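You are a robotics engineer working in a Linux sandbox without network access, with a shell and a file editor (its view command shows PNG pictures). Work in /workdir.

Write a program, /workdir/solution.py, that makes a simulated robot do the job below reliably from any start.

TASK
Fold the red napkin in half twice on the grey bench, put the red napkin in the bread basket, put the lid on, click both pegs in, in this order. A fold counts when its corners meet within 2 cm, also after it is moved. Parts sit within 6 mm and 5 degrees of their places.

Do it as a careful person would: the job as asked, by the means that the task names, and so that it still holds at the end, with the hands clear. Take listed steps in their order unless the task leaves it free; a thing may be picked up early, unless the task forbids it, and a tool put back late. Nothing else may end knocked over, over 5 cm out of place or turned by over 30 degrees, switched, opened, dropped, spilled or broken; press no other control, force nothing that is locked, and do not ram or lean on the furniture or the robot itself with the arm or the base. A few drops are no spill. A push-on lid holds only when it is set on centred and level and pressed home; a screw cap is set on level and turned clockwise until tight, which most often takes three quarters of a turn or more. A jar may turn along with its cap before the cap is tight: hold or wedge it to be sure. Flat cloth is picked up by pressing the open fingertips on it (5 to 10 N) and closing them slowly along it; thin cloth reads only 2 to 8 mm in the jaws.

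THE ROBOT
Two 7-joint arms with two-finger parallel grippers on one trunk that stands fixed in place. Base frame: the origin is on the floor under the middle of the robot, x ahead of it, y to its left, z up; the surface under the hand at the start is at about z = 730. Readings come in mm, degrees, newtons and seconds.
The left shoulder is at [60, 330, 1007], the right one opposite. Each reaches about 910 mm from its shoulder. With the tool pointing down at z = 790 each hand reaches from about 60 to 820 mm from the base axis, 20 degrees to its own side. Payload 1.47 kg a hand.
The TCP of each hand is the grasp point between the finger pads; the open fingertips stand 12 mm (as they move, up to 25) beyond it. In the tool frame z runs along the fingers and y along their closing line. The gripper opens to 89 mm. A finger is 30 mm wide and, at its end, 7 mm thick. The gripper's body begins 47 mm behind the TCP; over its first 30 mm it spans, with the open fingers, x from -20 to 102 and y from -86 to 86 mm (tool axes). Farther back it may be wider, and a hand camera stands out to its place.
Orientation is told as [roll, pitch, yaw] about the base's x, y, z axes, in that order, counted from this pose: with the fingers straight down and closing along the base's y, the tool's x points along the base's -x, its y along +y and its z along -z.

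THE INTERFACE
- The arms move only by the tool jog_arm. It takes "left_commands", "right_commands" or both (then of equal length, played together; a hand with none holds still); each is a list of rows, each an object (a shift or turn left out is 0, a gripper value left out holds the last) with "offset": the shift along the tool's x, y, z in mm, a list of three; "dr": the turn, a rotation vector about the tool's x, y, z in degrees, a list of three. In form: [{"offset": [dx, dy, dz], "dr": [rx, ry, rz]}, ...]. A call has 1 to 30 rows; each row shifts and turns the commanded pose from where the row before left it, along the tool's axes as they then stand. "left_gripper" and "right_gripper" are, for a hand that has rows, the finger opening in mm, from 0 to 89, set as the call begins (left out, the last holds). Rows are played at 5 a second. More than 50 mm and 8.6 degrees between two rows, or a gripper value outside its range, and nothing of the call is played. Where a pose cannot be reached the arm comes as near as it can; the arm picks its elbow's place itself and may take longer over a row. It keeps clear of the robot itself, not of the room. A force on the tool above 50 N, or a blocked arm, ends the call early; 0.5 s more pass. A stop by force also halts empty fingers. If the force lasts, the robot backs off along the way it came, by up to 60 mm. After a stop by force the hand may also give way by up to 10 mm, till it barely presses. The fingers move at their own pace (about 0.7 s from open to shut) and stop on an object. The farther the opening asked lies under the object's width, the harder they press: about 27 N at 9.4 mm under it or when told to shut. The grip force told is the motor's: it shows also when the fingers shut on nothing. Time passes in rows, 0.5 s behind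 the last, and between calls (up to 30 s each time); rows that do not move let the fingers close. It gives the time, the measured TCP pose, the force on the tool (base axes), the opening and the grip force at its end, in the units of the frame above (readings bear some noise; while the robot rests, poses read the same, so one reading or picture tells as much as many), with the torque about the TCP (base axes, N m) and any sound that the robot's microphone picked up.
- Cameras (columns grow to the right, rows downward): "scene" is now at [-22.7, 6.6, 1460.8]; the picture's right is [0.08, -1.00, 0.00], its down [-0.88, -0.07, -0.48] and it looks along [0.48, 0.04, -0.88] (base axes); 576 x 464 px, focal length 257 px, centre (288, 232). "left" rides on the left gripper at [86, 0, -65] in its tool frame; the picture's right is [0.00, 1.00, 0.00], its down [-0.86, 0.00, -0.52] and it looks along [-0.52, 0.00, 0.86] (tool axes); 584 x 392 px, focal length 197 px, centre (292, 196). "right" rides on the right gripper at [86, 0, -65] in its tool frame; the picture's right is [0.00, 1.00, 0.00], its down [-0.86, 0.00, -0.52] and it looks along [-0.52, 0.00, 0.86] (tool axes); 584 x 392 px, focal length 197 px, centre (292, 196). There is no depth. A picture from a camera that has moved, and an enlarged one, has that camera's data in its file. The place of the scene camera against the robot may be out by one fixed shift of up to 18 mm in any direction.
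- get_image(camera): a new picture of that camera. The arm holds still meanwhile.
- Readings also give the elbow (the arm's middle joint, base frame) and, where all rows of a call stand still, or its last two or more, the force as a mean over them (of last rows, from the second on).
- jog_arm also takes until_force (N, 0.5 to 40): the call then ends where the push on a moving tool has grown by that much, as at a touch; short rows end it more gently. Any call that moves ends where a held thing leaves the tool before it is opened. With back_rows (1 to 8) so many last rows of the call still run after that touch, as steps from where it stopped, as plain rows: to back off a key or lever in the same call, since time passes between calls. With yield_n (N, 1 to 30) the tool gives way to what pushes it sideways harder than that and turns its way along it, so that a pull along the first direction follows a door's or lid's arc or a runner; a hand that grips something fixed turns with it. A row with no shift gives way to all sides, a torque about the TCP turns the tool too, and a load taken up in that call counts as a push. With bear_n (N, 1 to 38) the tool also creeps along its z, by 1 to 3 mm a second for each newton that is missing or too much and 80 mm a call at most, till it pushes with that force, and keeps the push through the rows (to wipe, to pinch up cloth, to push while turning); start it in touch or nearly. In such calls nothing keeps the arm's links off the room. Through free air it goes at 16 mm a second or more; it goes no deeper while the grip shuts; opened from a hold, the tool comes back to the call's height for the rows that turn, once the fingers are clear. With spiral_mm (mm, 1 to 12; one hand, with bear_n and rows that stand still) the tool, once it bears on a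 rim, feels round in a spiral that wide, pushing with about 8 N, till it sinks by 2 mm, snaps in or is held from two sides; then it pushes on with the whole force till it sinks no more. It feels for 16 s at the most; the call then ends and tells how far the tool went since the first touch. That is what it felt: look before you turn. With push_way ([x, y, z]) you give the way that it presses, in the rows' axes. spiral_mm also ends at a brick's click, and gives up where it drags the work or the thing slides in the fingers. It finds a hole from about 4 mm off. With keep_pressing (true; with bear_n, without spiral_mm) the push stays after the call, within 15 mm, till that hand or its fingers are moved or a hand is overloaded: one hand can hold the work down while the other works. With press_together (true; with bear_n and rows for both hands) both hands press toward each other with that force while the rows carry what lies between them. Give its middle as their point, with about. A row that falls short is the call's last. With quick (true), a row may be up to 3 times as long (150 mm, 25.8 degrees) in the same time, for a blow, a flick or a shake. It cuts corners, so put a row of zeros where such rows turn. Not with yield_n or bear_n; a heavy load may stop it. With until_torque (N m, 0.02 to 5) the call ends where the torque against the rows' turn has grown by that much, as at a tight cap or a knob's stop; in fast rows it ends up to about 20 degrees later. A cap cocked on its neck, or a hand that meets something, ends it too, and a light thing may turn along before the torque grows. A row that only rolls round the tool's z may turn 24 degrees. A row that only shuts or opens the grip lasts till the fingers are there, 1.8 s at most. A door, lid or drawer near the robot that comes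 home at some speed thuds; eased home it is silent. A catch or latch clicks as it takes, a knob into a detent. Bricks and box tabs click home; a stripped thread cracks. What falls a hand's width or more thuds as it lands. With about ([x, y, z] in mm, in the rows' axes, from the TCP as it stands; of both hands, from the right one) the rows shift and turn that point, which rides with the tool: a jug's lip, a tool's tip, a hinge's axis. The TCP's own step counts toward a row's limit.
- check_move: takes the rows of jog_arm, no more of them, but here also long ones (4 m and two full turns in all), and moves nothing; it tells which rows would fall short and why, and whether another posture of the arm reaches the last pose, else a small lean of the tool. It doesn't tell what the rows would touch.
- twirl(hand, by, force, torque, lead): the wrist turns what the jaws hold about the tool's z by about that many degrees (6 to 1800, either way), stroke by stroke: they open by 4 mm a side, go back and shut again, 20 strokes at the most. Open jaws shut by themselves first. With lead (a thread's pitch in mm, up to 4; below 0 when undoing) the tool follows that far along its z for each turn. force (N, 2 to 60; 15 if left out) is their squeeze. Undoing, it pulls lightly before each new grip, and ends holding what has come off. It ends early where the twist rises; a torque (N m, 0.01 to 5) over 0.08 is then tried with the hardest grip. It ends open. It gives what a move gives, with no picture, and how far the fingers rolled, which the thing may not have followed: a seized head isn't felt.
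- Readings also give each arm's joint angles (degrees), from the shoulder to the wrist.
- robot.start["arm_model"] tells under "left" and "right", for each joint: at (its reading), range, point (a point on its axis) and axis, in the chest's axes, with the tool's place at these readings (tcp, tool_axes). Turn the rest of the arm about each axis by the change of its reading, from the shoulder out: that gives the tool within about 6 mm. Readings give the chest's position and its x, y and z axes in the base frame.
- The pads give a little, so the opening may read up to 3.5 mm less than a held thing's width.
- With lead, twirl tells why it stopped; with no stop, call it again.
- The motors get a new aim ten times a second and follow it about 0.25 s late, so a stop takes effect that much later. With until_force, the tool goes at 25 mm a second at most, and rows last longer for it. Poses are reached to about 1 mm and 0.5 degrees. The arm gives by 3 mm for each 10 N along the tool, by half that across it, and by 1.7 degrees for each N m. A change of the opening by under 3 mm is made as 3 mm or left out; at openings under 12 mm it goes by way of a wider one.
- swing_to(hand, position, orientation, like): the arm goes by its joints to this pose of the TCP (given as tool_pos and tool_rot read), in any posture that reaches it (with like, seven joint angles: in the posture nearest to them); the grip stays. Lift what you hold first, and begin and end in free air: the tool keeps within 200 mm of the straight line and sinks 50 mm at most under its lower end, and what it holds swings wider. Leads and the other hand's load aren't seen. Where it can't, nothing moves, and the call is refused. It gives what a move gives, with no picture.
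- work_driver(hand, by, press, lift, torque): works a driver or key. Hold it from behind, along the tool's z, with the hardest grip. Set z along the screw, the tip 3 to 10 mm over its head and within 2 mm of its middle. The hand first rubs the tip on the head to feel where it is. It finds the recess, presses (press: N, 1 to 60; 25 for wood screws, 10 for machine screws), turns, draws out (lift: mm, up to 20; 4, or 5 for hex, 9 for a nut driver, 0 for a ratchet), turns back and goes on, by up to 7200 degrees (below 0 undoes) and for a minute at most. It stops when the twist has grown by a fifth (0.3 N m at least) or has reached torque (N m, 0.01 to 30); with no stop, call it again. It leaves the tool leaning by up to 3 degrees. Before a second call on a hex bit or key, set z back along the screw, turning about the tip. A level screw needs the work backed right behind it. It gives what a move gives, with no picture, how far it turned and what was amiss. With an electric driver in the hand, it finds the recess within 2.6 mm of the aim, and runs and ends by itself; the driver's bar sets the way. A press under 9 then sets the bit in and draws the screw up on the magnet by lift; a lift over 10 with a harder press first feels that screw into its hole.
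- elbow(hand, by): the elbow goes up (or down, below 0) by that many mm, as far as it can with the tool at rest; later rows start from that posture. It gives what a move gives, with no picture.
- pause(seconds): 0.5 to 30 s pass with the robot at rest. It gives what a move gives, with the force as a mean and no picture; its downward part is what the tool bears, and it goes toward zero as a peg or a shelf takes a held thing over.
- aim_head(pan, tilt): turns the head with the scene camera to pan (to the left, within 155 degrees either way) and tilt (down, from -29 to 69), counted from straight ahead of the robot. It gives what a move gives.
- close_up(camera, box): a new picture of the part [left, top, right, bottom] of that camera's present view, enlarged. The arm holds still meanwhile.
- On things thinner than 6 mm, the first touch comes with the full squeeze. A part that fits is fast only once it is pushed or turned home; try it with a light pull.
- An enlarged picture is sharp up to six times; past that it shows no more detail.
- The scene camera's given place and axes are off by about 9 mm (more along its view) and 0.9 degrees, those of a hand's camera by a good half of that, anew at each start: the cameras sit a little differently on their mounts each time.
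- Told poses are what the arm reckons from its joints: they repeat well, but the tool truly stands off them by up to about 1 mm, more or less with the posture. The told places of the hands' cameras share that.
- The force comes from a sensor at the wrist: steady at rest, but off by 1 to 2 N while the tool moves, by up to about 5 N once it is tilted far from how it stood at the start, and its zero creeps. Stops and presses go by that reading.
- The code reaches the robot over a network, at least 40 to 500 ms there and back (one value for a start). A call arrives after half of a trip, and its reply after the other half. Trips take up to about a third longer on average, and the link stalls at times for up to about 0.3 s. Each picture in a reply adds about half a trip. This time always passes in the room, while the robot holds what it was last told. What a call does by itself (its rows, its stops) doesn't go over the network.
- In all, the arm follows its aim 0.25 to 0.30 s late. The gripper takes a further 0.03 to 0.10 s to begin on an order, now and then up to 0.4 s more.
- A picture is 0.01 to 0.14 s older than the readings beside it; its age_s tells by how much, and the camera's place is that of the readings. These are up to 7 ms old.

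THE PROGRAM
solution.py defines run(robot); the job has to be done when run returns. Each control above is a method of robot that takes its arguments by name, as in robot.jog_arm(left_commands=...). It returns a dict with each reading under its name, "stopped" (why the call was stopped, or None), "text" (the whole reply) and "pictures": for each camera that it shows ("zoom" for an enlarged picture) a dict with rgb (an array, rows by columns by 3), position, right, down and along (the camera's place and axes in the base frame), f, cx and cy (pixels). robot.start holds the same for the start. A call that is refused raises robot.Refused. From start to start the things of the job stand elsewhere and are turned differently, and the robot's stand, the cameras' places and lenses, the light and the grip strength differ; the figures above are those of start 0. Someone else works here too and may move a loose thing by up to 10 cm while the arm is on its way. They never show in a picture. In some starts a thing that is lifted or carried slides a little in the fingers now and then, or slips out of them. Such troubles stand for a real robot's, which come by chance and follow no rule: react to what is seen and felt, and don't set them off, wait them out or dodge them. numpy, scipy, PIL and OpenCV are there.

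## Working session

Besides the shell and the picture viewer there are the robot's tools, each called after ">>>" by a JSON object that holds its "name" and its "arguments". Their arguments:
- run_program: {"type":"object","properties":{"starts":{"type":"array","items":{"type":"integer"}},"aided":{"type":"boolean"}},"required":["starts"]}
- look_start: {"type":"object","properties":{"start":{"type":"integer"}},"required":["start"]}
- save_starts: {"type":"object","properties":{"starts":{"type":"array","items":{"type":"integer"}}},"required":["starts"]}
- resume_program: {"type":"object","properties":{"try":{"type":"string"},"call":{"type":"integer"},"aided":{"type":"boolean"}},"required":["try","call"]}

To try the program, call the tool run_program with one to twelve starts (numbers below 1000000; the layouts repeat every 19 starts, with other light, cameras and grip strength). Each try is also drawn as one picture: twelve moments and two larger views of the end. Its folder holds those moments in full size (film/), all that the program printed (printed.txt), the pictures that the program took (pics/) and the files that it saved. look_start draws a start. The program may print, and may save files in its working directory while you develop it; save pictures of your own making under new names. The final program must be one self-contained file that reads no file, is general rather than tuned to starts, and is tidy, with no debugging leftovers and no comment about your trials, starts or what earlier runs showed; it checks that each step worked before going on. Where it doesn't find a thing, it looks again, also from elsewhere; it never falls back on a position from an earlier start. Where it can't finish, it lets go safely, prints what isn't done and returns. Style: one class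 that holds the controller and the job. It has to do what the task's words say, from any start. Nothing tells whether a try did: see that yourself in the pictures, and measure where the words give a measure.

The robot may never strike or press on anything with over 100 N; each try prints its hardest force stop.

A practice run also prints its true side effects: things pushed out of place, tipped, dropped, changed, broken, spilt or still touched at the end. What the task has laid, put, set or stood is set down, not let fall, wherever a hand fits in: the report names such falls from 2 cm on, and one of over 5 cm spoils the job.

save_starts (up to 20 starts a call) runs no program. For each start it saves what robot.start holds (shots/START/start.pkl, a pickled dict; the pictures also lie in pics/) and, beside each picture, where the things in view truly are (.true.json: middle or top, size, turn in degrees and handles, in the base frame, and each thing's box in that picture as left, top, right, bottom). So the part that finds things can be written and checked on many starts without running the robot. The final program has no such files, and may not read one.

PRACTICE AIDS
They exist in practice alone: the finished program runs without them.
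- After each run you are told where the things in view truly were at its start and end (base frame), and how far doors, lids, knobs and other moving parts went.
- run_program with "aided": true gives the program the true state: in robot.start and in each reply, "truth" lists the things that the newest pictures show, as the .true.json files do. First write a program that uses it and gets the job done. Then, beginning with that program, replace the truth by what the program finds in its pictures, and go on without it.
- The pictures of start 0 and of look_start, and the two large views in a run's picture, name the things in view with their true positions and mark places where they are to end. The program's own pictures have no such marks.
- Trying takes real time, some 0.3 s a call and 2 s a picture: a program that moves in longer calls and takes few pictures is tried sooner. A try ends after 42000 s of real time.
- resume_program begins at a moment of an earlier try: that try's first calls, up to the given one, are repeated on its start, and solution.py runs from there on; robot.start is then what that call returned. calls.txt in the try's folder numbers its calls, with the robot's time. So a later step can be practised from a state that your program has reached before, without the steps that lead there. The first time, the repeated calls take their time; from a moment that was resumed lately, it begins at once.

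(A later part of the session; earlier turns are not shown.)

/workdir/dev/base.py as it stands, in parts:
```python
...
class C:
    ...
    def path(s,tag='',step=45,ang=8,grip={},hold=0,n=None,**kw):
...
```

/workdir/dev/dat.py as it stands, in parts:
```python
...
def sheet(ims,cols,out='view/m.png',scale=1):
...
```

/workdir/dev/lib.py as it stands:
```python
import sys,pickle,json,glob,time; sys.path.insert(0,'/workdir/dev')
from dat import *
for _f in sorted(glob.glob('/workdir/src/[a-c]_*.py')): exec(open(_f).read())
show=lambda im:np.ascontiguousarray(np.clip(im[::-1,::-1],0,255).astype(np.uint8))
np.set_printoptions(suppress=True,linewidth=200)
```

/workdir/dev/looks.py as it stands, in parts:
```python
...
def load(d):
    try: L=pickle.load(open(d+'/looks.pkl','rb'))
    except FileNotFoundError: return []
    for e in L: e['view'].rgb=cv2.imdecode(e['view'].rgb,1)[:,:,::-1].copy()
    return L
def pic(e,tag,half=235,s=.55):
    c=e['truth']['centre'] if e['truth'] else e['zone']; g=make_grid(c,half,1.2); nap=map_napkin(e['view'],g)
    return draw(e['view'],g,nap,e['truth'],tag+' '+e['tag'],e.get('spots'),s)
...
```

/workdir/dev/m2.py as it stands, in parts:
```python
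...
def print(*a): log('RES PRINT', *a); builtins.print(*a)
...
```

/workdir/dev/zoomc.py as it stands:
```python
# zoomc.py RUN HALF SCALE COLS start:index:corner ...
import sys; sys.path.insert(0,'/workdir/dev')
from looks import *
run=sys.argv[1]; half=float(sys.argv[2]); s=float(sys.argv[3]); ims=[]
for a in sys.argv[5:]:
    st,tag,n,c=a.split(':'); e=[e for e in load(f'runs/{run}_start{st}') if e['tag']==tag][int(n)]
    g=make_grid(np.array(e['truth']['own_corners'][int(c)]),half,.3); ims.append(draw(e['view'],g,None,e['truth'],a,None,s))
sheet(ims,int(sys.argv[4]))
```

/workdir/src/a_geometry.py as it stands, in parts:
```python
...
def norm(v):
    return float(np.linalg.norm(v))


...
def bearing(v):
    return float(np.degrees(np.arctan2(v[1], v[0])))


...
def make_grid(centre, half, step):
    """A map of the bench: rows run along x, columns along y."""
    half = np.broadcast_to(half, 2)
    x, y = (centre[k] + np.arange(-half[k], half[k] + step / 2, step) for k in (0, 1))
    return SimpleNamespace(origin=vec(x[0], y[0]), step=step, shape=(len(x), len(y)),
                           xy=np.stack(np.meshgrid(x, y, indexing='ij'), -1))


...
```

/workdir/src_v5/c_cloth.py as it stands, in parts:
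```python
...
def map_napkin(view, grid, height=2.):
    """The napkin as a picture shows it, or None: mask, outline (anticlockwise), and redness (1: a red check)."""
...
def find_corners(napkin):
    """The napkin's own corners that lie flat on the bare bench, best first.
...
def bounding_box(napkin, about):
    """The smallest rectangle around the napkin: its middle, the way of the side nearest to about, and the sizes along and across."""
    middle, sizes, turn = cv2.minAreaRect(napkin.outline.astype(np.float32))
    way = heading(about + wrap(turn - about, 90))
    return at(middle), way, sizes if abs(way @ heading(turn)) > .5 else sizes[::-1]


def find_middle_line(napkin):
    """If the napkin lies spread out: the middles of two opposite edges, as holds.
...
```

```bash
cd /workdir; cat dev/looks.py; cat > dev/t1.py <<'EOF'
import sys; sys.path.insert(0,'/workdir/dev')
from looks import *
for st in sys.argv[2:]:
  for e in load(f'runs/{sys.argv[1]}_start{st}'):
    t=e['truth']
    if not t or not e['tag'].startswith('p') or t['lies_open']<.96: continue
    Q=np.array(t['own_corners']); g=make_grid(Q.mean(0),(290,250),1.2); n=map_napkin(e['view'],g)
    cs=find_corners(n); c,a,s=bounding_box(n,0)
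    print(st,e['tag'],t['lies_open'],'area %.3f'%(n.area/340**2),'ang %.0f'%bearing(a),'fits',[round(c.fit,2) for c in cs],'z',(Q[:,2]-730).round().tolist(),'sides',[int(norm(Q[i]-Q[i-1])) for i in range(4)],'ML',find_middle_line(n) is not None)
EOF
python3 dev/t1.py 112 39 40
```

```text
import sys; sys.path.insert(0,'/workdir/dev')
from cv import *
def load(d):
    try: L=pickle.load(open(d+'/looks.pkl','rb'))
    except FileNotFoundError: return []
    for e in L: e['view'].rgb=cv2.imdecode(e['view'].rgb,1)[:,:,::-1].copy()
    return L
def pic(e,tag,half=235,s=.55):
    c=e['truth']['centre'] if e['truth'] else e['zone']; g=make_grid(c,half,1.2); nap=map_napkin(e['view'],g)
    return draw(e['view'],g,nap,e['truth'],tag+' '+e['tag'],e.get('spots'),s)
if __name__=='__main__':
    run=sys.argv[1]; ims=[]; cols=int(sys.argv[2]); s=float(sys.argv[3])
    for st in sys.argv[4:]:
        L=load(f'runs/{run}_start{st}'); L=[e for k,e in enumerate(L) if e['tag'][0]=='p' and (k+1==len(L) or L[k+1]['tag']!=e['tag'])]
        row=[pic(e,st,s=s) for e in L][:cols]; ims+=row+[np.zeros((4,4,3),np.uint8)]*(cols-len(row))
    sheet(ims,cols)
39 p2 0.97 area 0.999 ang 1 fits [0.93, 0.93, 0.9, 0.69] z [1.0, 10.0, 1.0, 1.0] sides [328, 326, 334, 334] ML False
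39 p2s 0.98 area 1.014 ang -0 fits [0.97, 0.95, 0.95, 0.93] z [1.0, 7.0, 1.0, 1.0] sides [342, 333, 335, 335] ML True
39 p3 0.99 area 1.026 ang 2 fits [0.98, 0.97, 0.97] z [1.0, 14.0, 10.0, 5.0] sides [343, 307, 331, 342] ML False
39 p3s 1.0 area 1.021 ang 2 fits [0.99, 0.97, 0.97] z [1.0, 14.0, 10.0, 6.0] sides [343, 308, 331, 341] ML False
39 p4 0.97 area 1.003 ang -1 fits [0.98, 0.87] z [1.0, 16.0, 11.0, 6.0] sides [330, 300, 328, 330] ML False
39 p4s 0.97 area 1.011 ang 0 fits [0.99, 0.95, 0.77] z [1.0, 15.0, 10.0, 10.0] sides [330, 305, 326, 335] ML False
39 p5 0.98 area 1.002 ang -2 fits [0.96, 0.68] z [3.0, 17.0, 1.0, 4.0] sides [334, 306, 318, 324] ML False
39 p5s 0.99 area 1.016 ang -1 fits [0.98, 0.97, 0.77] z [3.0, 14.0, 1.0, 9.0] sides [337, 304, 334, 332] ML False
39 p6 1.0 area 1.013 ang 0 fits [0.97, 0.67] z [4.0, 16.0, 2.0, 7.0] sides [332, 292, 333, 336] ML False
39 p6s 1.0 area 1.023 ang 0 fits [0.96, 0.95, 0.83] z [1.0, 16.0, 2.0, 11.0] sides [332, 303, 332, 337] ML False
39 p7 0.97 area 1.010 ang 0 fits [0.96, 0.81] z [1.0, 17.0, 1.0, 5.0] sides [334, 306, 329, 328] ML False
39 p7s 0.99 area 1.013 ang 0 fits [0.97, 0.97, 0.81] z [1.0, 15.0, 1.0, 11.0] sides [336, 305, 335, 330] ML False
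39 p8 0.98 area 1.014 ang 0 fits [0.97, 0.69] z [1.0, 15.0, 5.0, 8.0] sides [330, 290, 333, 335] ML False
39 p8s 0.99 area 1.022 ang 1 fits [0.96, 0.93, 0.86] z [1.0, 15.0, 1.0, 11.0] sides [329, 300, 331, 338] ML False
39 p9 0.97 area 0.992 ang -2 fits [0.97, 0.68] z [1.0, 16.0, 1.0, 1.0] sides [324, 304, 320, 324] ML False
39 p9s 0.97 area 1.023 ang -1 fits [0.97, 0.96, 0.8] z [1.0, 15.0, 1.0, 10.0] sides [334, 304, 334, 333] ML False
39 p10 0.97 area 1.008 ang 2 fits [0.97, 0.67] z [3.0, 16.0, 1.0, 3.0] sides [321, 289, 334, 332] ML False
39 p10s 0.99 area 1.024 ang 2 fits [0.97, 0.93, 0.77] z [1.0, 16.0, 1.0, 11.0] sides [327, 301, 332, 336] ML False
39 p11s 0.97 area 1.015 ang -1 fits [0.96, 0.86, 0.84] z [1.0, 15.0, 1.0, 10.0] sides [334, 304, 333, 322] ML False
39 p12 0.97 area 1.006 ang 3 fits [0.95, 0.68] z [3.0, 16.0, 1.0, 5.0] sides [323, 290, 331, 328] ML False
39 p12s 0.98 area 1.021 ang 2 fits [0.94, 0.93, 0.81] z [1.0, 16.0, 1.0, 11.0] sides [329, 302, 330, 331] ML False
39 p13 0.98 area 1.013 ang 0 fits [0.96, 0.86] z [1.0, 17.0, 1.0, 8.0] sides [332, 304, 329, 326] ML False
39 p13s 0.98 area 1.009 ang 0 fits [0.95, 0.93, 0.79] z [1.0, 15.0, 1.0, 10.0] sides [334, 303, 334, 325] ML False
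39 p14 0.97 area 1.005 ang 2 fits [0.97, 0.67] z [3.0, 16.0, 1.0, 7.0] sides [324, 291, 334, 332] ML False
39 p14s 0.99 area 1.023 ang 2 fits [0.96, 0.95, 0.83] z [1.0, 16.0, 1.0, 11.0] sides [329, 302, 334, 334] ML False
40 p2s 1.0 area 1.008 ang 0 fits [0.98, 0.98, 0.97, 0.9] z [1.0, 1.0, 1.0, 1.0] sides [345, 339, 340, 342] ML True
40 p4 0.97 area 0.997 ang -1 fits [0.97, 0.79, 0.7] z [2.0, 1.0, 1.0, 1.0] sides [314, 329, 337, 316] ML False
40 p4s 0.97 area 1.008 ang -1 fits [0.97, 0.93, 0.82] z [2.0, 1.0, 1.0, 1.0] sides [314, 338, 337, 319] ML False
40 p5 0.97 area 0.992 ang 0 fits [0.95, 0.78, 0.68] z [2.0, 1.0, 1.0, 1.0] sides [311, 333, 327, 318] ML False
40 p5s 1.0 area 1.018 ang -0 fits [0.96, 0.95, 0.94] z [1.0, 1.0, 1.0, 1.0] sides [313, 340, 341, 318] ML False
40 p6 0.96 area 0.993 ang 1 fits [0.97, 0.82, 0.65] z [4.0, 1.0, 1.0, 1.0] sides [315, 325, 339, 317] ML False
40 p6s 1.0 area 1.020 ang -0 fits [0.97, 0.92, 0.89] z [4.0, 1.0, 1.0, 1.0] sides [313, 341, 340, 316] ML False
40 p7 0.99 area 1.008 ang 0 fits [0.93, 0.92, 0.66] z [2.0, 1.0, 1.0, 1.0] sides [301, 326, 333, 316] ML False
40 p7s 1.0 area 1.020 ang -1 fits [0.95, 0.92, 0.91] z [1.0, 1.0, 1.0, 1.0] sides [313, 325, 335, 315] ML False
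40 p8 0.98 area 1.000 ang -2 fits [0.95, 0.86, 0.75] z [1.0, 1.0, 1.0, 1.0] sides [317, 325, 319, 316] ML False
40 p8s 0.98 area 1.010 ang -1 fits [0.96, 0.89, 0.84] z [1.0, 1.0, 1.0, 1.0] sides [314, 335, 325, 316] ML False
```

```bash
cd /workdir; cat dev/cv.py | head -40; python3 - <<'EOF'
import sys; sys.path.insert(0,'/workdir/dev')
from looks import *
ims=[]
for st,tags in (('39',['p2s','p3','p3s','p4','p4s','p5','p5s','p6']),('40',['p3s','p4','p4s','p5','p5s','p6','p6s','p7'])):
    L=load(f'runs/112_start{st}')
    for tg in tags:
        e=[e for e in L if e['tag']==tg][-1]; ims.append(pic(e,st,225,1.0))
sheet(ims,4)
EOF
```

```text
from lib import *
def draw(view,grid,nap,truth=None,tag='',spots=None,s=1):
    im=np.clip(top_view(view,grid,2)[0],0,255).astype(np.uint8); im=cv2.resize(show(im),None,fx=s*grid.step,fy=s*grid.step,interpolation=cv2.INTER_AREA)
    def P(p):
        q=(vec(*grid.shape)-1-cells(grid,p))*s*grid.step; return int(q[1]),int(q[0])
    T=lambda t,p,c:cv2.putText(im,t,p,0,.38,c,1,cv2.LINE_AA)
    if nap is not None:
        for c in find_corners(nap):
            if c.fit<.5: continue
            T(f'{c.fit*100:.0f}',P(c.tip+vec(6,-6,0)),(255,255,0) if c.fit>.72 else (0,0,0))
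            if c.fit<.65: continue
            for j in (0,1):
                cv2.line(im,P(c.tip),P(c.tip+25*c.ways[j]),(255,255,255) if c.cream[j] else (0,0,255),1,cv2.LINE_AA)
                for k in follow_edge(nap,c,j): cv2.circle(im,P(k.point),2,(0,255,0) if k.flat>.65 else (255,255,0) if k.flat>.45 else (0,0,0),-1)
    if truth:
        for k,p in enumerate(truth['own_corners']): q=lift_to(view,p,2); cv2.circle(im,P(q),4,(0,255,255),1); T(str(k),P(q+vec(-14,-4,0)),(0,255,255))
    for p in spots or []: cv2.line(im,P(p.tip+25*heading(p.yaw+90)),P(p.tip-25*heading(p.yaw+90)),(255,0,255),2)
    T(tag+(f" a{nap.area/340**2:.2f}" if nap is not None else ''),(2,11),(255,255,255))
    return im
```

View /workdir/view/m.png

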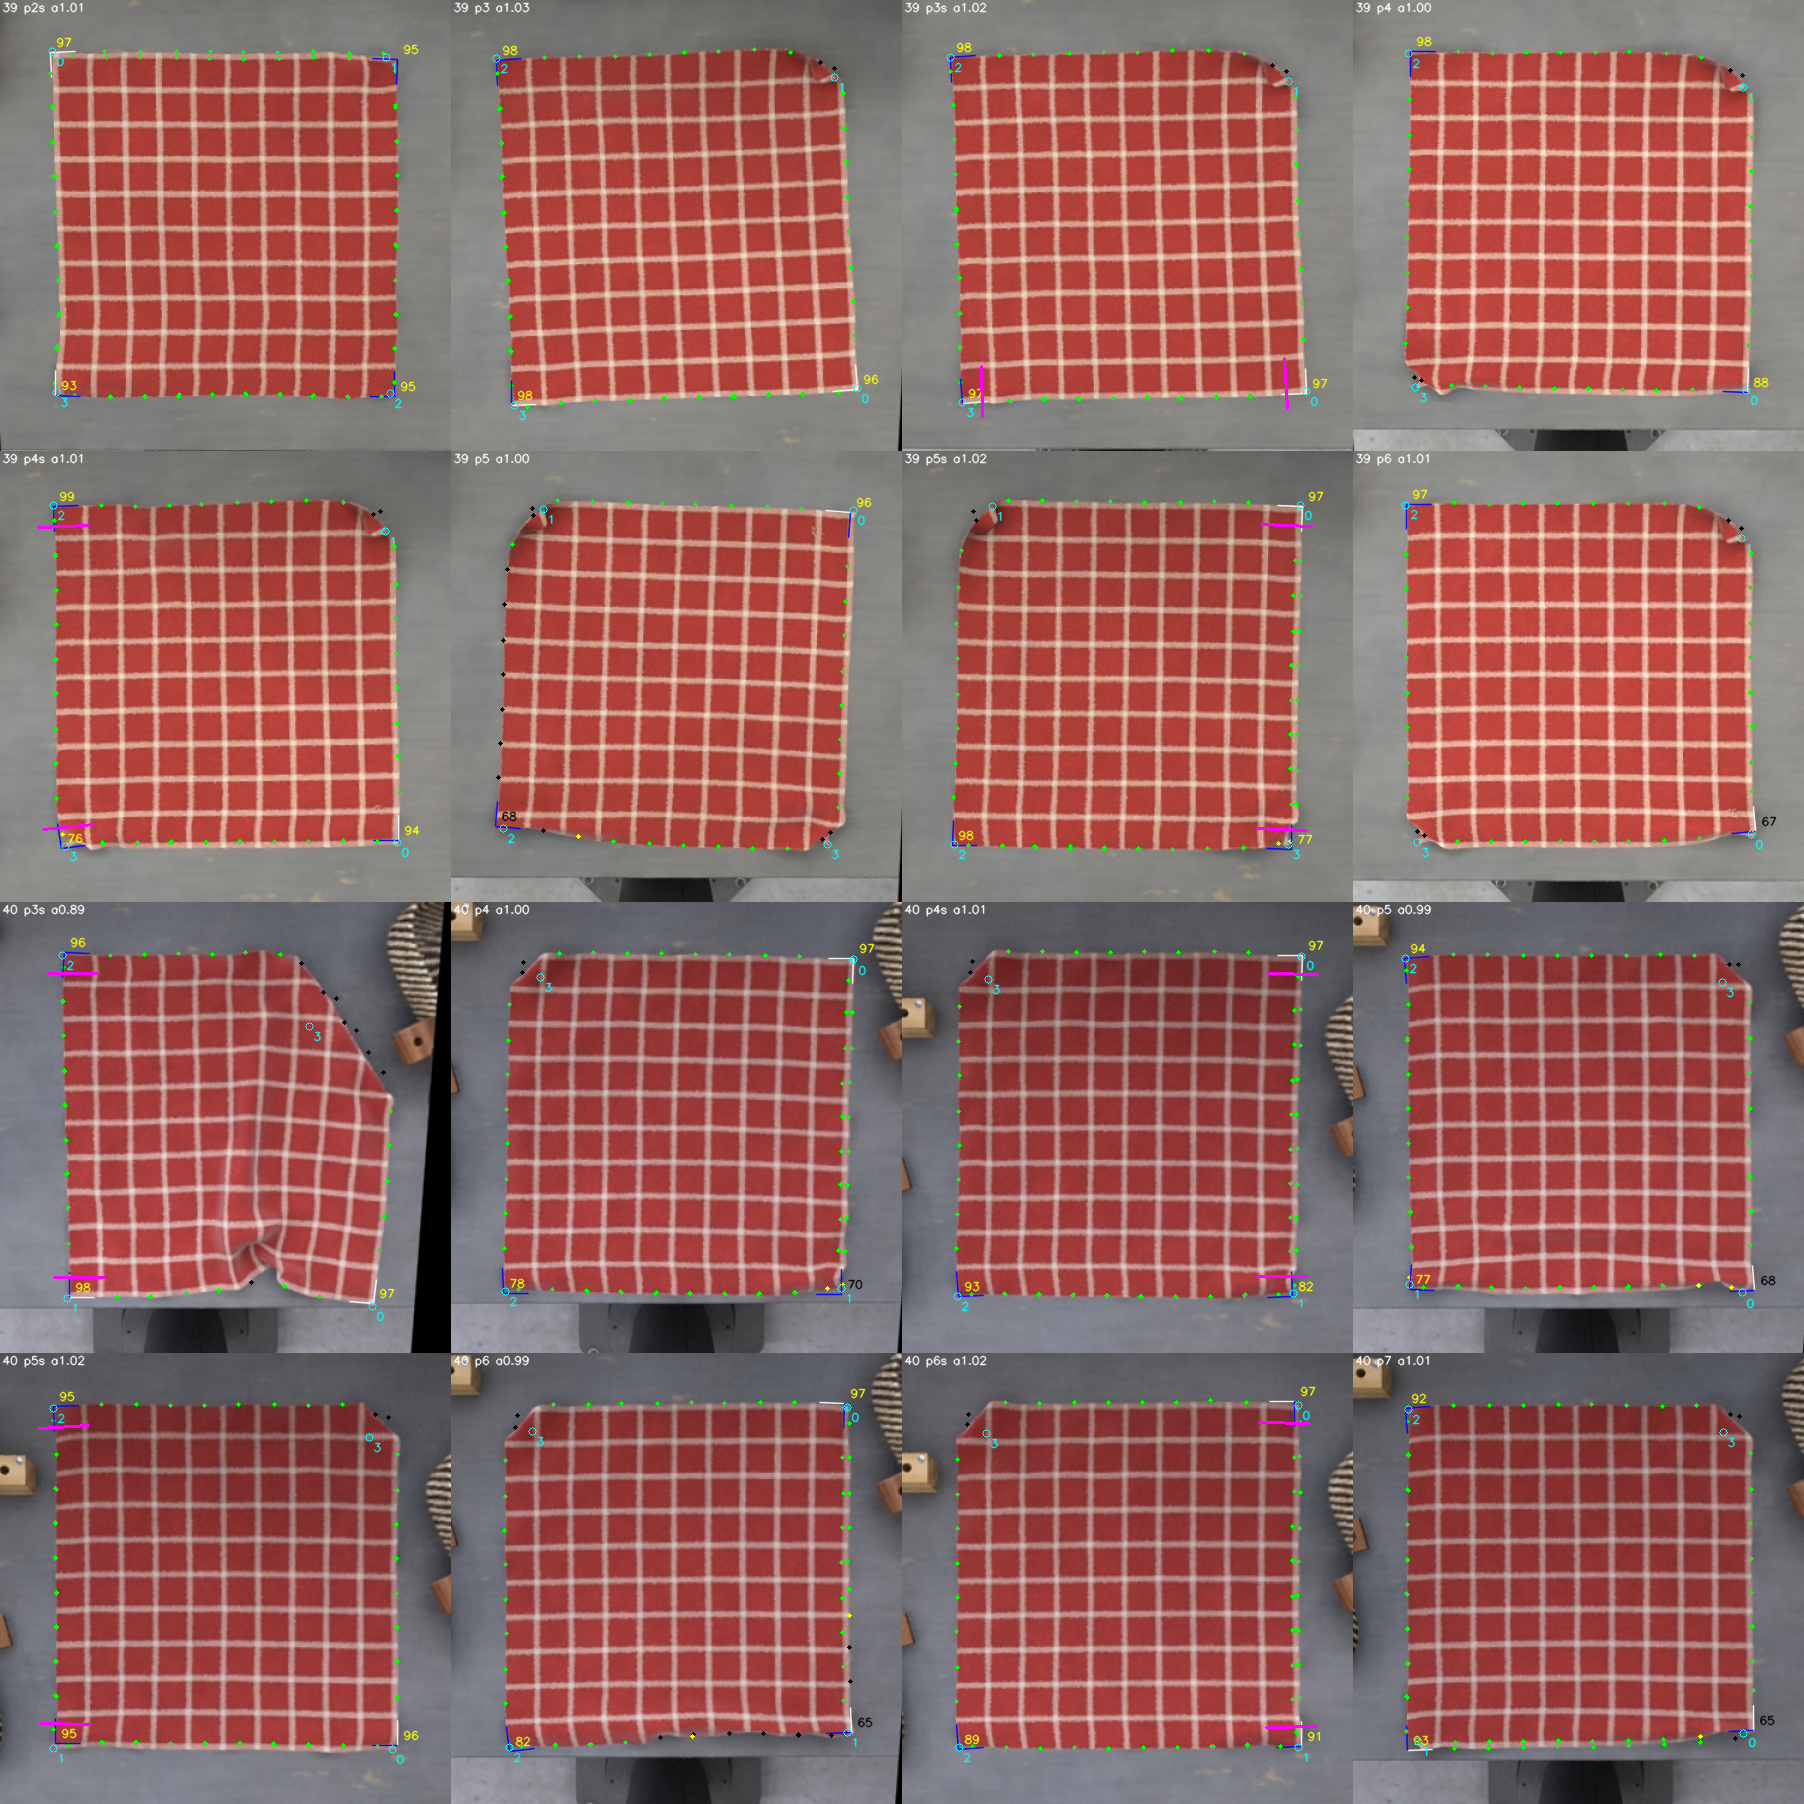

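```bash
cd /workdir; ls -lt dev | head -90; grep -l -i "iron\|flatten\|wipe" dev/*.py src_v*/*.py; ls runs | sed 's/_start.*//' | uniq -c | tail -50 | tr '\n' ' '
```

```text
total 368
-rw-r--r-- 1 agent agent  626 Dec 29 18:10 t1.py
-rw-r--r-- 1 agent agent  788 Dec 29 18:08 tips2.py
-rw-r--r-- 1 agent agent 5463 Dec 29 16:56 debug.py
-rw-r--r-- 1 agent agent 2668 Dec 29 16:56 m2.py
-rw-r--r-- 1 agent agent 1818 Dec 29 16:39 z3.py
-rw-r--r-- 1 agent agent  180 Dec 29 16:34 z2.py
-rw-r--r-- 1 agent agent 2855 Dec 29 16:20 z1.py
-rw-r--r-- 1 agent agent  651 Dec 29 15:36 y2.py
-rw-r--r-- 1 agent agent 1761 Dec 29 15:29 cop.py
-rw-r--r-- 1 agent agent  493 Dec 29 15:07 v.py
-rw-r--r-- 1 agent agent 1997 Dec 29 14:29 y1.py
-rw-r--r-- 1 agent agent  737 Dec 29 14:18 f2.py
-rw-r--r-- 1 agent agent 1507 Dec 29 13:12 t14.py
-rw-r--r-- 1 agent agent  721 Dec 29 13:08 t23.py
-rw-r--r-- 1 agent agent  823 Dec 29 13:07 t22.py
-rw-r--r-- 1 agent agent  838 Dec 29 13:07 t21.py
-rw-r--r-- 1 agent agent 1412 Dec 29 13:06 t20.py
-rw-r--r-- 1 agent agent  747 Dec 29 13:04 curls.py
-rw-r--r-- 1 agent agent 2984 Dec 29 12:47 x2.py
-rw-r--r-- 1 agent agent  879 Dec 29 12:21 film.py
-rw-r--r-- 1 agent agent 6029 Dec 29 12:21 x1.py
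-rw-r--r-- 1 agent agent  466 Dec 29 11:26 zoomc.py
-rw-r--r-- 1 agent agent 1223 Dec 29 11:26 layers.py
-rw-r--r-- 1 agent agent  594 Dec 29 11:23 seq.py
-rw-r--r-- 1 agent agent  820 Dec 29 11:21 corn.py
-rw-r--r-- 1 agent agent  561 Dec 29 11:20 pre.py
-rw-r--r-- 1 agent agent 2402 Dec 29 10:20 mock.py
-rw-r--r-- 1 agent agent 1473 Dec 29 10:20 m1.py
-rw-r--r-- 1 agent agent  458 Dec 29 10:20 ed.py
-rw-r--r-- 1 agent agent 2021 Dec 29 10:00 k5.py
-rw-r--r-- 1 agent agent  281 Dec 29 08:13 k4.py
-rw-r--r-- 1 agent agent  485 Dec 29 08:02 tipsheet.py
-rw-r--r-- 1 agent agent  689 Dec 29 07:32 k3.py
-rw-r--r-- 1 agent agent  463 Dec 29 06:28 tags.py
-rw-r--r-- 1 agent agent 1099 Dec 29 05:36 t13.py
-rw-r--r-- 1 agent agent 1671 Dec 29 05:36 k2.py
-rw-r--r-- 1 agent agent 3714 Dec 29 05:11 kb.py
-rw-r--r-- 1 agent agent  587 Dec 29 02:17 t12.py
-rw-r--r-- 1 agent agent  525 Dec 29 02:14 t11.py
-rw-r--r-- 1 agent agent  395 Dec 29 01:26 sheet.py
-rw-r--r-- 1 agent agent    2 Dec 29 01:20 variant
-rw-r--r-- 1 agent agent 1380 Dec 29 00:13 t10.py
-rw-r--r-- 1 agent agent  792 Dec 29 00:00 t9.py
-rw-r--r-- 1 agent agent  379 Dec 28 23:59 joints.py
-rw-r--r-- 1 agent agent  858 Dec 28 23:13 looks.py
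-rw-r--r-- 1 agent agent 1282 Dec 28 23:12 cv.py
-rw-r--r-- 1 agent agent  949 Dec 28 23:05 k1.py
-rw-r--r-- 1 agent agent  485 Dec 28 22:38 r4.py
-rw-r--r-- 1 agent agent  489 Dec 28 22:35 r5.py
-rw-r--r-- 1 agent agent 1455 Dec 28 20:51 r3.py
-rw-r--r-- 1 agent agent  782 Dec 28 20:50 t8.py
-rw-r--r-- 1 agent agent 2162 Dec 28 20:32 r2.py
-rw-r--r-- 1 agent agent  414 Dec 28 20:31 t7.py
-rw-r--r-- 1 agent agent 1090 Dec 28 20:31 t6.py
-rw-r--r-- 1 agent agent  232 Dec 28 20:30 off.py
-rw-r--r-- 1 agent agent 3006 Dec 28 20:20 r1.py
-rw-r--r-- 1 agent agent  646 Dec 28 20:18 t5.py
-rw-r--r-- 1 agent agent 1706 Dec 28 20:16 t4.py
-rw-r--r-- 1 agent agent  296 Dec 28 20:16 lib.py
-rw-r--r-- 1 agent agent 1168 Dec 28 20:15 t3.py
-rw-r--r-- 1 agent agent 2197 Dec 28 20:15 t2.py
-rw-r--r-- 1 agent agent 2149 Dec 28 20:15 mounts.pkl
-rw-r--r-- 1 agent agent  401 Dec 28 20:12 cal2.py
-rw-r--r-- 1 agent agent 3065 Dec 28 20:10 cal.py
-rw-r--r-- 1 agent agent  909 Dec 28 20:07 sill.py
-rw-r--r-- 1 agent agent  762 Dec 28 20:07 dat.py
-rw-r--r-- 1 agent agent 2147 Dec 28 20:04 s1.py
-rw-r--r-- 1 agent agent 1062 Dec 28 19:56 e20.py
-rw-r--r-- 1 agent agent 8163 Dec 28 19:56 base.py
-rw-r--r-- 1 agent agent 1307 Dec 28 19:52 e19.py
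-rw-r--r-- 1 agent agent  995 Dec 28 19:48 e18.py
-rw-r--r-- 1 agent agent  861 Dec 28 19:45 e17.py
-rw-r--r-- 1 agent agent 1203 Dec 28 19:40 e16.py
-rw-r--r-- 1 agent agent  962 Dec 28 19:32 e15.py
-rw-r--r-- 1 agent agent  727 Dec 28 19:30 e14.py
-rw-r--r-- 1 agent agent  513 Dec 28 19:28 e13.py
-rw-r--r-- 1 agent agent  355 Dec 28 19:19 e12.py
-rw-r--r-- 1 agent agent 1206 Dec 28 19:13 e11.py
-rw-r--r-- 1 agent agent  368 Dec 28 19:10 e10.py
-rw-r--r-- 1 agent agent 1079 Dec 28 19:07 e9.py
-rw-r--r-- 1 agent agent  696 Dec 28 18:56 e8.py
-rw-r--r-- 1 agent agent  589 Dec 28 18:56 rect.py
-rw-r--r-- 1 agent agent 3672 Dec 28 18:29 e7.py
-rw-r--r-- 1 agent agent 1584 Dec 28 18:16 e5.py
-rw-r--r-- 1 agent agent  782 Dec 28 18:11 e6.py
-rw-r--r-- 1 agent agent 1216 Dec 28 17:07 e4.py
-rw-r--r-- 1 agent agent 2327 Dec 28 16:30 e3.py
-rw-r--r-- 1 agent agent 1607 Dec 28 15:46 e2.py
-rw-r--r-- 1 agent agent 1035 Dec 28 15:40 e1.py
dev/e14.py
dev/kb.py
      1 063       1 064       1 065       1 066       1 067       1 068       1 069       1 070       1 071       1 072       1 073       1 074       1 075       1 076       1 077       1 078       1 079       1 080       1 081       1 082       1 083       1 084       1 085       1 086       1 087       1 088      12 089       1 090       1 091       1 092       1 093       1 094       1 095       1 096       1 097       1 098      12 099       1 100       1 101       1 102       1 103       1 104       1 105       1 106       1 107       1 108       1 109       1 110       1 111      12 112 
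```

```bash
cd /workdir; cat dev/kb.py | head -80; cat dev/x2.py; cat dev/z1.py dev/z3.py; grep -n "RES p\|RES curl\|MARK" runs/112_start39/log.txt | head -20;  grep -n "RES p\|RES curl\|MARK" runs/112_start40/log.txt | head -40
```

```text
def run_no(): return int(os.path.basename(os.getcwd()).split('_')[0])
def pair(job, centre, turn, height, gap, flipped=(), uneven=40., pitch=0):
    out = {}
    for h in HANDS:
        way = -SIDE[h] * heading(turn + 90)
        out[h] = job.cloth_pose(h, at(centre - way * gap / 2, height), bearing(way) + 180 * (h in flipped), lean_apart(gap), uneven)
        if pitch: p = out[h]; out[h] = make_pose(p.tip, p.yaw, p.lean + max(0, pitch - p.lean @ heading(turn)) * heading(turn))
    return out
def double(job, a, b, opening, force, goal, turn2, way, flipped=(), wipe=55, low=10, wide=44, quiet=False, pitch=0):
    """a: left place, b: right place; lays along way*heading(turn2) so that the result is centred on goal"""
    gap, centre, turn = norm(a - b), (a + b) / 2, wrap(bearing(a - b) - 90)
    poses = pair(job, centre, turn, 0, gap, flipped, 2.)
    job.pinch(poses, opening, force); quiet or where(job, 'closed')
    c = lambda d: goal + way * d * heading(turn2); P = lambda d, z, share=1: pair(job, c(d), turn2, z, gap, flipped, pitch=pitch * share)
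    top = 190 - opening / 2 + 15
    st = [{h: shifted(poses[h], UP * 110) for h in HANDS}] + [pair(job, centre + s * (c(-145) - centre), turn + s * (turn2 - turn), top, gap, flipped) for s in (0, .33, .67, 1)]
    job.both(st, step=25., settle=4); quiet or where(job, 'hang')
    end = 88 - opening / 2
    job.both([P(d, z) for d, z in ((-140, top - 20), (-85, top - 50), (-5, 45), (end - 25, 30), (end, low))], step=25.); quiet or where(job, 'laid')
    job.hold(HANDS, 1, grip=wide)
    job.both([P(end + wipe, low, .6), P(end + wipe + 10, 80, .3)], step=20.)
    job.heap = job.zone[None, :2]
    return where(job, 'left')
def first(job, op, wipe, low=10, quiet=False):
    nap = job.view_napkin(); mid = find_middle_line(nap)
    L, R = mid['left'].place, mid['right'].place; w = unit(R - L)
    Q = double(job, L + 20 * w, R - 20 * w, op, 8, job.zone + vec(20, 20, 0), -60, -1, ('right',), wipe, low, quiet=quiet)
    nap = job.view_napkin(); keep(job, 'half'); mark(job, 'half')
    return nap, Q
def second(job, nap, Q, op, force, wipe, way=1, low=12, inset=(30, 24), quiet=False, pitch=0, wide=44):
    centre, ways, sizes = bounding_box(nap); k = int(np.argmin(sizes)); edge = at(Q.mean(0)); w = ways[k] * np.sign((centre - edge) @ ways[k])
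    log('RES box', centre, sizes, edge)
    Q = double(job, edge + (sizes[k] - inset[0]) * w, edge + inset[1] * w, op, force, job.zone + vec(85 * bool(pitch), 0, 0), 0, way, (), wipe, low, wide, quiet=quiet, pitch=pitch)
    nap = job.view_napkin(); keep(job, 'quarter'); mark(job, 'quarter')
    return nap, Q

def transfer(job, nap, Q, d, op, force, enter, quiet=False):
    corner = at(Q.mean(0)); out = unit(corner - bounding_box(nap)[0]); C = job.basket.centre
    u = min((heading(job.basket.yaw + 45 + 90 * k) for k in range(4)), key=lambda w: abs(wrap(bearing(w) - enter)))
    p0 = corner - d * out; turn = wrap(bearing(u) - bearing(out))
    yaw = min((bearing(out), bearing(out) + 180), key=lambda y: max(wrist_yaw('right', p0, y)[1], wrist_yaw('right', C + 80 * u, y + turn)[1]))
    pose = job.cloth_pose('right', p0, yaw); job.make_room('right', p0)
    job.pinch({'right': pose}, op, force); quiet or where(job, 'closed')
    A = lambda along, h: job.aim('right', at(C + along * u, h), yaw + turn, op)
    job.go({'right': [shifted(pose, UP * 40 + 15 * out), A(-215, 105), A(-60, 90)]}, step=22.); quiet or where(job, 'rim')
    job.go({'right': [A(60, 45), A(135 - d, 25), A(120 - d, 8)]}, step=18.); quiet or where(job, 'in')
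    job.let_go('right', op, 90.); job.heap = C[None, :2]
    Q = where(job, 'left'); job._view = job.look('right', at(C, 8), 150, 330); keep(job, 'basket')
def corner(job, k, tag):
    Q = own(job); c = Q.mean(0); o = Q[(k + 2) % 4]; log('RES', tag, 'z', (Q[:, 2] - 730).tolist(), 'diag', int(norm((Q[k] - o)[:2])), Q[k, :2]); return Q
def shot(job, hand, p, tag):
    job._view = job.look(hand, at(p), 70, 220, pitch=0.); keep(job, tag)
def main(job):
    restore(job, '../089_start25/state_half%s.pkl' % HALF); job.folds = 0; job.taken = {}
    k = 1; Q = corner(job, k, 'start'); out = unit(at(Q[k]) - at(Q[(k + 2) % 4])); tip = at(Q[(k + 2) % 4]) + 481 * out
    hand = hand_for(tip); job.make_room(hand, tip); shot(job, hand, tip - 20 * out, 'a')
    P = lambda d, h=0: min((job.cloth_pose(hand, at(tip - d * out, h), bearing(out) + t) for t in (90, 270)), key=lambda p: wrist_yaw(hand, tip, p.yaw)[1])
    for force, rows in ((12, 5), (30, 30)):
        job.travel({hand: P(45, 20)}, grip=0); job.go({hand: [P(45, 5), P(20, 5)]}, step=8.); corner(job, k, 'ploughed')
        job.move({hand: P(20, 0)}, step=3., until_force=4); job.hold([hand], rows, bear_n=force); corner(job, k, 'pressed %s' % job.force(hand))
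        job.go({hand: P(20, 40)}, settle=4); corner(job, k, 'after press')
    shot(job, hand, tip - 20 * out, 'b')
    job.travel({hand: P(45, 20)}, grip=0); job.go({hand: [P(45, 5), P(4, 5)]}, step=8.)
    job.go({hand: P(24, 5)}, grip=32, settle=3); job.move({hand: P(24, 0)}, step=3., until_force=4); job.hold([hand], 3, bear_n=6); corner(job, k, 'astride')
    job.hold([hand], 1, grip=0, bear_n=6); corner(job, k, 'pinched %s' % job.opening(hand)); tips(job, 'p', [hand])
    job.hold([hand], 1, grip=40); job.go({hand: P(24, 40)}, settle=4); corner(job, k, 'after pinch'); shot(job, hand, tip - 20 * out, 'c')
def main(job):
    restore(job, '../089_start25/state_half%s.pkl' % HALF); job.folds = 0; job.taken = {}
    k = 1; Q = corner(job, k, 'start'); out = unit(at(Q[k]) - at(Q[(k + 2) % 4])); hand = hand_for(Q[k]); job.make_room(hand, Q[k])
    P = lambda d, h=0: min((job.cloth_pose(hand, at(tip - d * out, h), bearing(out) + t) for t in (90, 270)), key=lambda p: wrist_yaw(hand, tip, p.yaw)[1])
    def stretch():
        job.travel({hand: P(30, 30)}, grip=0); job.move({hand: P(30, 0)}, step=5., until_force=3); job.move({hand: shifted(job.pose(hand), 30 * out)}, step=8., bear_n=3)
        job.go({hand: shifted(job.pose(hand), UP * 40)}, settle=4); return corner(job, k, 'stretched')
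    for d, op, wait in ((26, 40, 2), (26, 40, 25), (36, 44, 25)):
        tip = at(Q[k]) + 7 * out
        job.travel({hand: P(d, 30)}, grip=op); job.move({hand: P(d, 0)}, step=5., until_force=4); job.hold([hand], 3, bear_n=8); corner(job, k, 'astride')
        job.hold([hand], 1, grip=0, bear_n=8); corner(job, k, 'pinched %s' % job.opening(hand)); tips(job, 'p', [hand])
        job.go({hand: P(d, 6)}); job.robot.pause(seconds=wait)
        job.hold([hand], 1, grip=op); job.go({hand: P(d, 50)}, settle=4); Q = corner(job, k, 'after pinch'); tip = at(Q[k]) + 7 * out
        Q = stretch(); shot(job, hand, tip, 'c')
def run_no(): return int(os.path.basename(os.getcwd()).split('_')[0])
def saved_napkin(path):
    l = [l for l in pickle.load(open(path + '/looks.pkl', 'rb')) if l['tag'] == 'quarter'][-1]
    v = SimpleNamespace(**vars(l['view'])); v.rgb = cv2.imdecode(v.rgb, 1)[:, :, ::-1].copy()
    return map_napkin(v, make_grid(at(l['truth']['centre']), (290, 250), 1.2))
def tips(job, tag, hands=('right',)):
    for h in hands:
        L = job.lens[h]; (u, v), f = L.centre, L.f
        rgb = job.robot.close_up(camera=h, box=[int(u - .36 * f), int(v + .05 * f), int(u + .36 * f), int(v + .53 * f)])['pictures']['zoom']['rgb']
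        im = np.ascontiguousarray(np.asarray(rgb)[:, :, ::-1]); cv2.putText(im, f'{tag} {h[0]} {job.opening(h)}', (4, 22), 0, .8, (0, 255, 255), 2)
        _tips.append(im); cv2.imwrite('tip_%02d.png' % len(_tips), im)
def cop(job, tag):
    p = job.pose('right'); F = p.axes.T @ job.force('right'); T = p.axes.T @ vec(*job.state['right_torque']) * 1000
    low = fingertips(p, job.opening('right'))[:, 2] - 730
    log('RES', tag, 'op', job.opening('right'), 'lean', p.lean[:2].round(1), 'F', F.round(1), 'cop', round((T[0] + 23 * F[1]) / F[2]), 'tips', low.round(1))
def stack(job, tag, out):
    Q = own(job); m = Q.mean(0); d = Q - m
    log('RES', tag.ljust(7), int(spatial.distance.pdist(Q).max()), 'mean', m.round(), ' '.join('(%d,%d,%d)' % (q @ out, q @ across(out), q[2]) for q in d), 'op', job.opening('right'))
def scoop(job, edge, out, yaw, thick, gain, outside=5, widths=(46, 34, 22), force=8):
    def posed(width):
        tilt = np.degrees(np.arcsin(thick / (width + 7)))
        return make_pose(edge + (outside - widths[0] / 2 - gain * (widths[0] - width) / 2) * out, yaw, -tilt * out)
    job.press({'right': posed(widths[0])}, widths[0], force); cop(job, 'pressed'); tips(job, 'pressed')
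    for width in widths[1:]:
        p = posed(width); p.tip[2] = job.pose('right').tip[2]
        job.move({'right': p}, grip=width, bear_n=force, settle=1); cop(job, 'step'); tips(job, 'step')
    p = posed(widths[-1]); p.tip = job.pose('right').tip - gain * (widths[-1] - 6) / 2 * out
    job.move({'right': p}, step=3., grip=0, bear_n=force); job.hold(['right'], 1, grip=0, bear_n=force); cop(job, 'shut'); tips(job, 'shut')
    job.move({'right': shifted(job.pose('right'), UP * 12)}); tips(job, 'lifted'); stack(job, 'lifted', out)
def main(job):
    global JOB
    JOB = job; restore(job, '../105_start19/state_quarter37.pkl'); nap = saved_napkin('../105_start19')
    centre, way, sizes = bounding_box(nap, 0); out = -across(way); edge = centre + sizes[1] / 2 * out
    yaw = job.pose('right').yaw; yaw += wrap(bearing(out) + 90 - yaw, 180); log('RES', centre, sizes, yaw)
    VARIANT(job, nap, edge, out, yaw)
def VARIANT(job, nap, edge, out, yaw):
    stack(job, 'before', out); scoop(job, edge, out, yaw, 3.5, 1., 7)
def tilt_for(thick, width): return np.degrees(np.arcsin(thick / (width + 7)))
def steps_scoop(job, edge, out, yaw, steps, shots=()):
    """steps: width, depth of the inner pad, tilt, force (0: in the air at that height)"""
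    posed = lambda width, depth, tilt, force: make_pose(edge + (max(width, 6) / 2 - depth) * out, yaw, -tilt * out)
    job.press({'right': posed(*steps[0])}, steps[0][0], steps[0][3]); cop(job, 'pressed')
    for k, s in enumerate(steps[1:], 1):
        p = posed(*s); p.tip[2] = job.pose('right').tip[2]
        if s[3] > 0: job.move({'right': p}, 10. if s[0] else 3., s[0], settle=1, bear_n=s[3])
        else:
            p = skimming(make_pose(at(p.tip), p.yaw, p.lean), s[0], -s[3] + 1.7); job.move({'right': p}, 10., s[0], settle=1)
        cop(job, 'step')
        if k in shots: tips(job, 'step')
    job.move({'right': shifted(job.pose('right'), UP * 12)}); tips(job, 'lifted %d' % run_no()); stack(job, 'lifted', out)
    p = job.pose('right'); job.move({'right': [make_pose(p.tip + UP * 15 + 15 * out, p.yaw), make_pose(p.tip + UP * 60 + 90 * out, p.yaw)]}, 22., settle=1); stack(job, 'drawn', out)
    rgb = job.robot.get_image(camera='right')['pictures']['right']['rgb']; _tips.append(0); cv2.imwrite('tip_%02d.png' % len(_tips), np.asarray(rgb)[:, :, ::-1])
def still(widths, thick, force, outside=6):
    return [(w, widths[0] - outside, tilt_for(thick, max(w, 24)), force) for w in widths]
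V = {
 108: (0, still((62, 50, 38, 26, 0), 2.3, 12)),
 109: (0, still((72, 60, 48), 2.3, 12) + [(24, 42, 7, 6), (0, 33, 7, 6)]),
 110: (0, still((50, 38, 26, 0), 2.3, 12)),
 111: (0, still((72, 60, 46), 2.3, 12) + [(46, 66, 0, -4), (0, 46, 0, -4)]),
}
def VARIANT(job, nap, edge, out, yaw):
    lat, steps = V[run_no()]; steps_scoop(job, edge + lat * across(out), out, yaw, steps, (2,))
31:RES p0s call 19 t 32 sides 107 50 192 178 diag 120 196 open 0.26 top 70.0
53:RES p0s call 30 t 54 sides 107 50 192 178 diag 120 196 open 0.26 top 70.0
76:RES p0s call 41 t 74 sides 107 50 192 178 diag 120 196 open 0.26 top 70.0
114:RES p1 call 53 t 103 sides 309 180 316 280 diag 378 392 open 0.65 top 29.0
134:RES p1s call 60 t 117 sides 311 264 320 324 diag 423 437 open 0.84 top 22.0
171:RES p2 call 72 t 146 sides 326 334 334 328 diag 470 463 open 0.97 top 17.0
191:RES p2s call 79 t 161 sides 333 335 335 342 diag 482 468 open 0.98 top 13.0
192:MARK flat79 call 79 t 160.8
196:RES curl call 81 t 166 sides 333 335 335 342 diag 482 468 open 0.98 top 13.0
241:RES p3 call 96 t 203 sides 307 331 342 343 diag 485 450 open 0.99 top 17.0
261:RES p3s call 103 t 216 sides 308 331 341 343 diag 485 449 open 1.0 top 17.0
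298:RES p4 call 115 t 242 sides 300 328 330 330 diag 473 436 open 0.97 top 17.0
318:RES p4s call 122 t 256 sides 305 326 335 330 diag 477 438 open 0.97 top 17.0
355:RES p5 call 134 t 286 sides 306 318 324 334 diag 472 432 open 0.98 top 18.0
375:RES p5s call 141 t 300 sides 304 334 332 337 diag 484 439 open 0.99 top 17.0
418:RES p6 call 156 t 338 sides 292 333 336 332 diag 476 436 open 1.0 top 17.0
439:RES p6s call 163 t 353 sides 303 332 337 332 diag 483 437 open 1.0 top 17.0
480:RES p7 call 176 t 386 sides 306 329 328 334 diag 482 433 open 0.97 top 18.0
506:RES p7s call 186 t 410 sides 305 335 330 336 diag 485 436 open 0.99 top 17.0
549:RES p8 call 201 t 447 sides 290 333 335 330 diag 472 437 open 0.98 top 17.0
31:RES p0s call 19 t 38 sides 132 77 280 227 diag 196 216 open 0.32 top 60.0
61:RES p0s call 34 t 67 sides 132 77 280 227 diag 196 216 open 0.32 top 60.0
84:RES p0s call 45 t 92 sides 132 77 280 227 diag 196 216 open 0.32 top 60.0
129:RES p0s call 67 t 141 sides 132 77 280 227 diag 196 216 open 0.32 top 60.0
167:RES p1 call 79 t 173 sides 298 264 332 277 diag 443 384 open 0.74 top 38.0
188:RES p1s call 86 t 190 sides 312 298 334 313 diag 472 415 open 0.89 top 21.0
225:RES p2 call 98 t 220 sides 335 303 343 326 diag 472 452 open 0.91 top 17.0
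245:RES p2s call 105 t 237 sides 339 340 342 345 diag 486 479 open 1.0 top 9.0
246:MARK flat105 call 105 t 237.0
250:RES curl call 107 t 244 sides 339 340 342 345 diag 486 479 open 1.0 top 9.0
252:MARK flat107 call 107 t 243.8
256:RES curl call 109 t 247 sides 339 340 342 345 diag 486 479 open 1.0 top 9.0
300:MARK half124 call 124 t 294.1
363:MARK half152 call 152 t 351.1
403:RES p1 call 164 t 381 sides 210 215 187 53 diag 190 255 open 0.31 top 55.0
442:RES p2 call 176 t 418 sides 285 318 232 128 diag 104 312 open 0.49 top 48.0
480:RES p3 call 188 t 450 sides 304 330 226 265 diag 455 315 open 0.78 top 28.0
509:RES p3s call 199 t 476 sides 306 344 257 287 diag 469 364 open 0.87 top 24.0
546:RES p4 call 211 t 515 sides 329 337 316 314 diag 481 434 open 0.97 top 17.0
566:RES p4s call 218 t 533 sides 338 337 319 314 diag 485 439 open 0.97 top 16.0
609:RES p5 call 233 t 576 sides 333 327 318 311 diag 475 436 open 0.97 top 16.0
632:RES p5s call 241 t 595 sides 340 341 318 313 diag 482 444 open 1.0 top 12.0
669:RES p6 call 253 t 632 sides 325 339 317 315 diag 479 437 open 0.96 top 18.0
695:RES p6s call 263 t 659 sides 341 340 316 313 diag 480 444 open 1.0 top 13.0
738:RES p7 call 278 t 703 sides 326 333 316 301 diag 466 435 open 0.99 top 16.0
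758:RES p7s call 285 t 720 sides 325 335 315 313 diag 478 432 open 1.0 top 15.0
795:RES p8 call 297 t 757 sides 325 319 316 317 diag 471 431 open 0.98 top 13.0
815:RES p8s call 304 t 775 sides 335 325 316 314 diag 473 439 open 0.98 top 13.0
859:    ok = _work(job, *a); mark(job, 'part%d' % job.robot.n); log('RES part', ok, 'min', round((time.time() - T0) / 60)); return ok
```

```bash
cd /workdir; python3 dev/zoomc.py 112 45 5 4 39:p2s:0:1 39:p3:0:1 39:p4s:0:1 39:p5s:0:1 39:p6s:0:1 39:p9s:0:1 39:p4s:0:3 39:p6s:0:3 40:p4s:0:3 40:p6s:0:3 40:p7s:0:1 40:p8s:0:1; ls runs/112_start39 | head -30
```

```text
calls.txt
film
film.png
log.txt
looks.pkl
pics
printed.txt
solution.py
state_flat79.pkl
```

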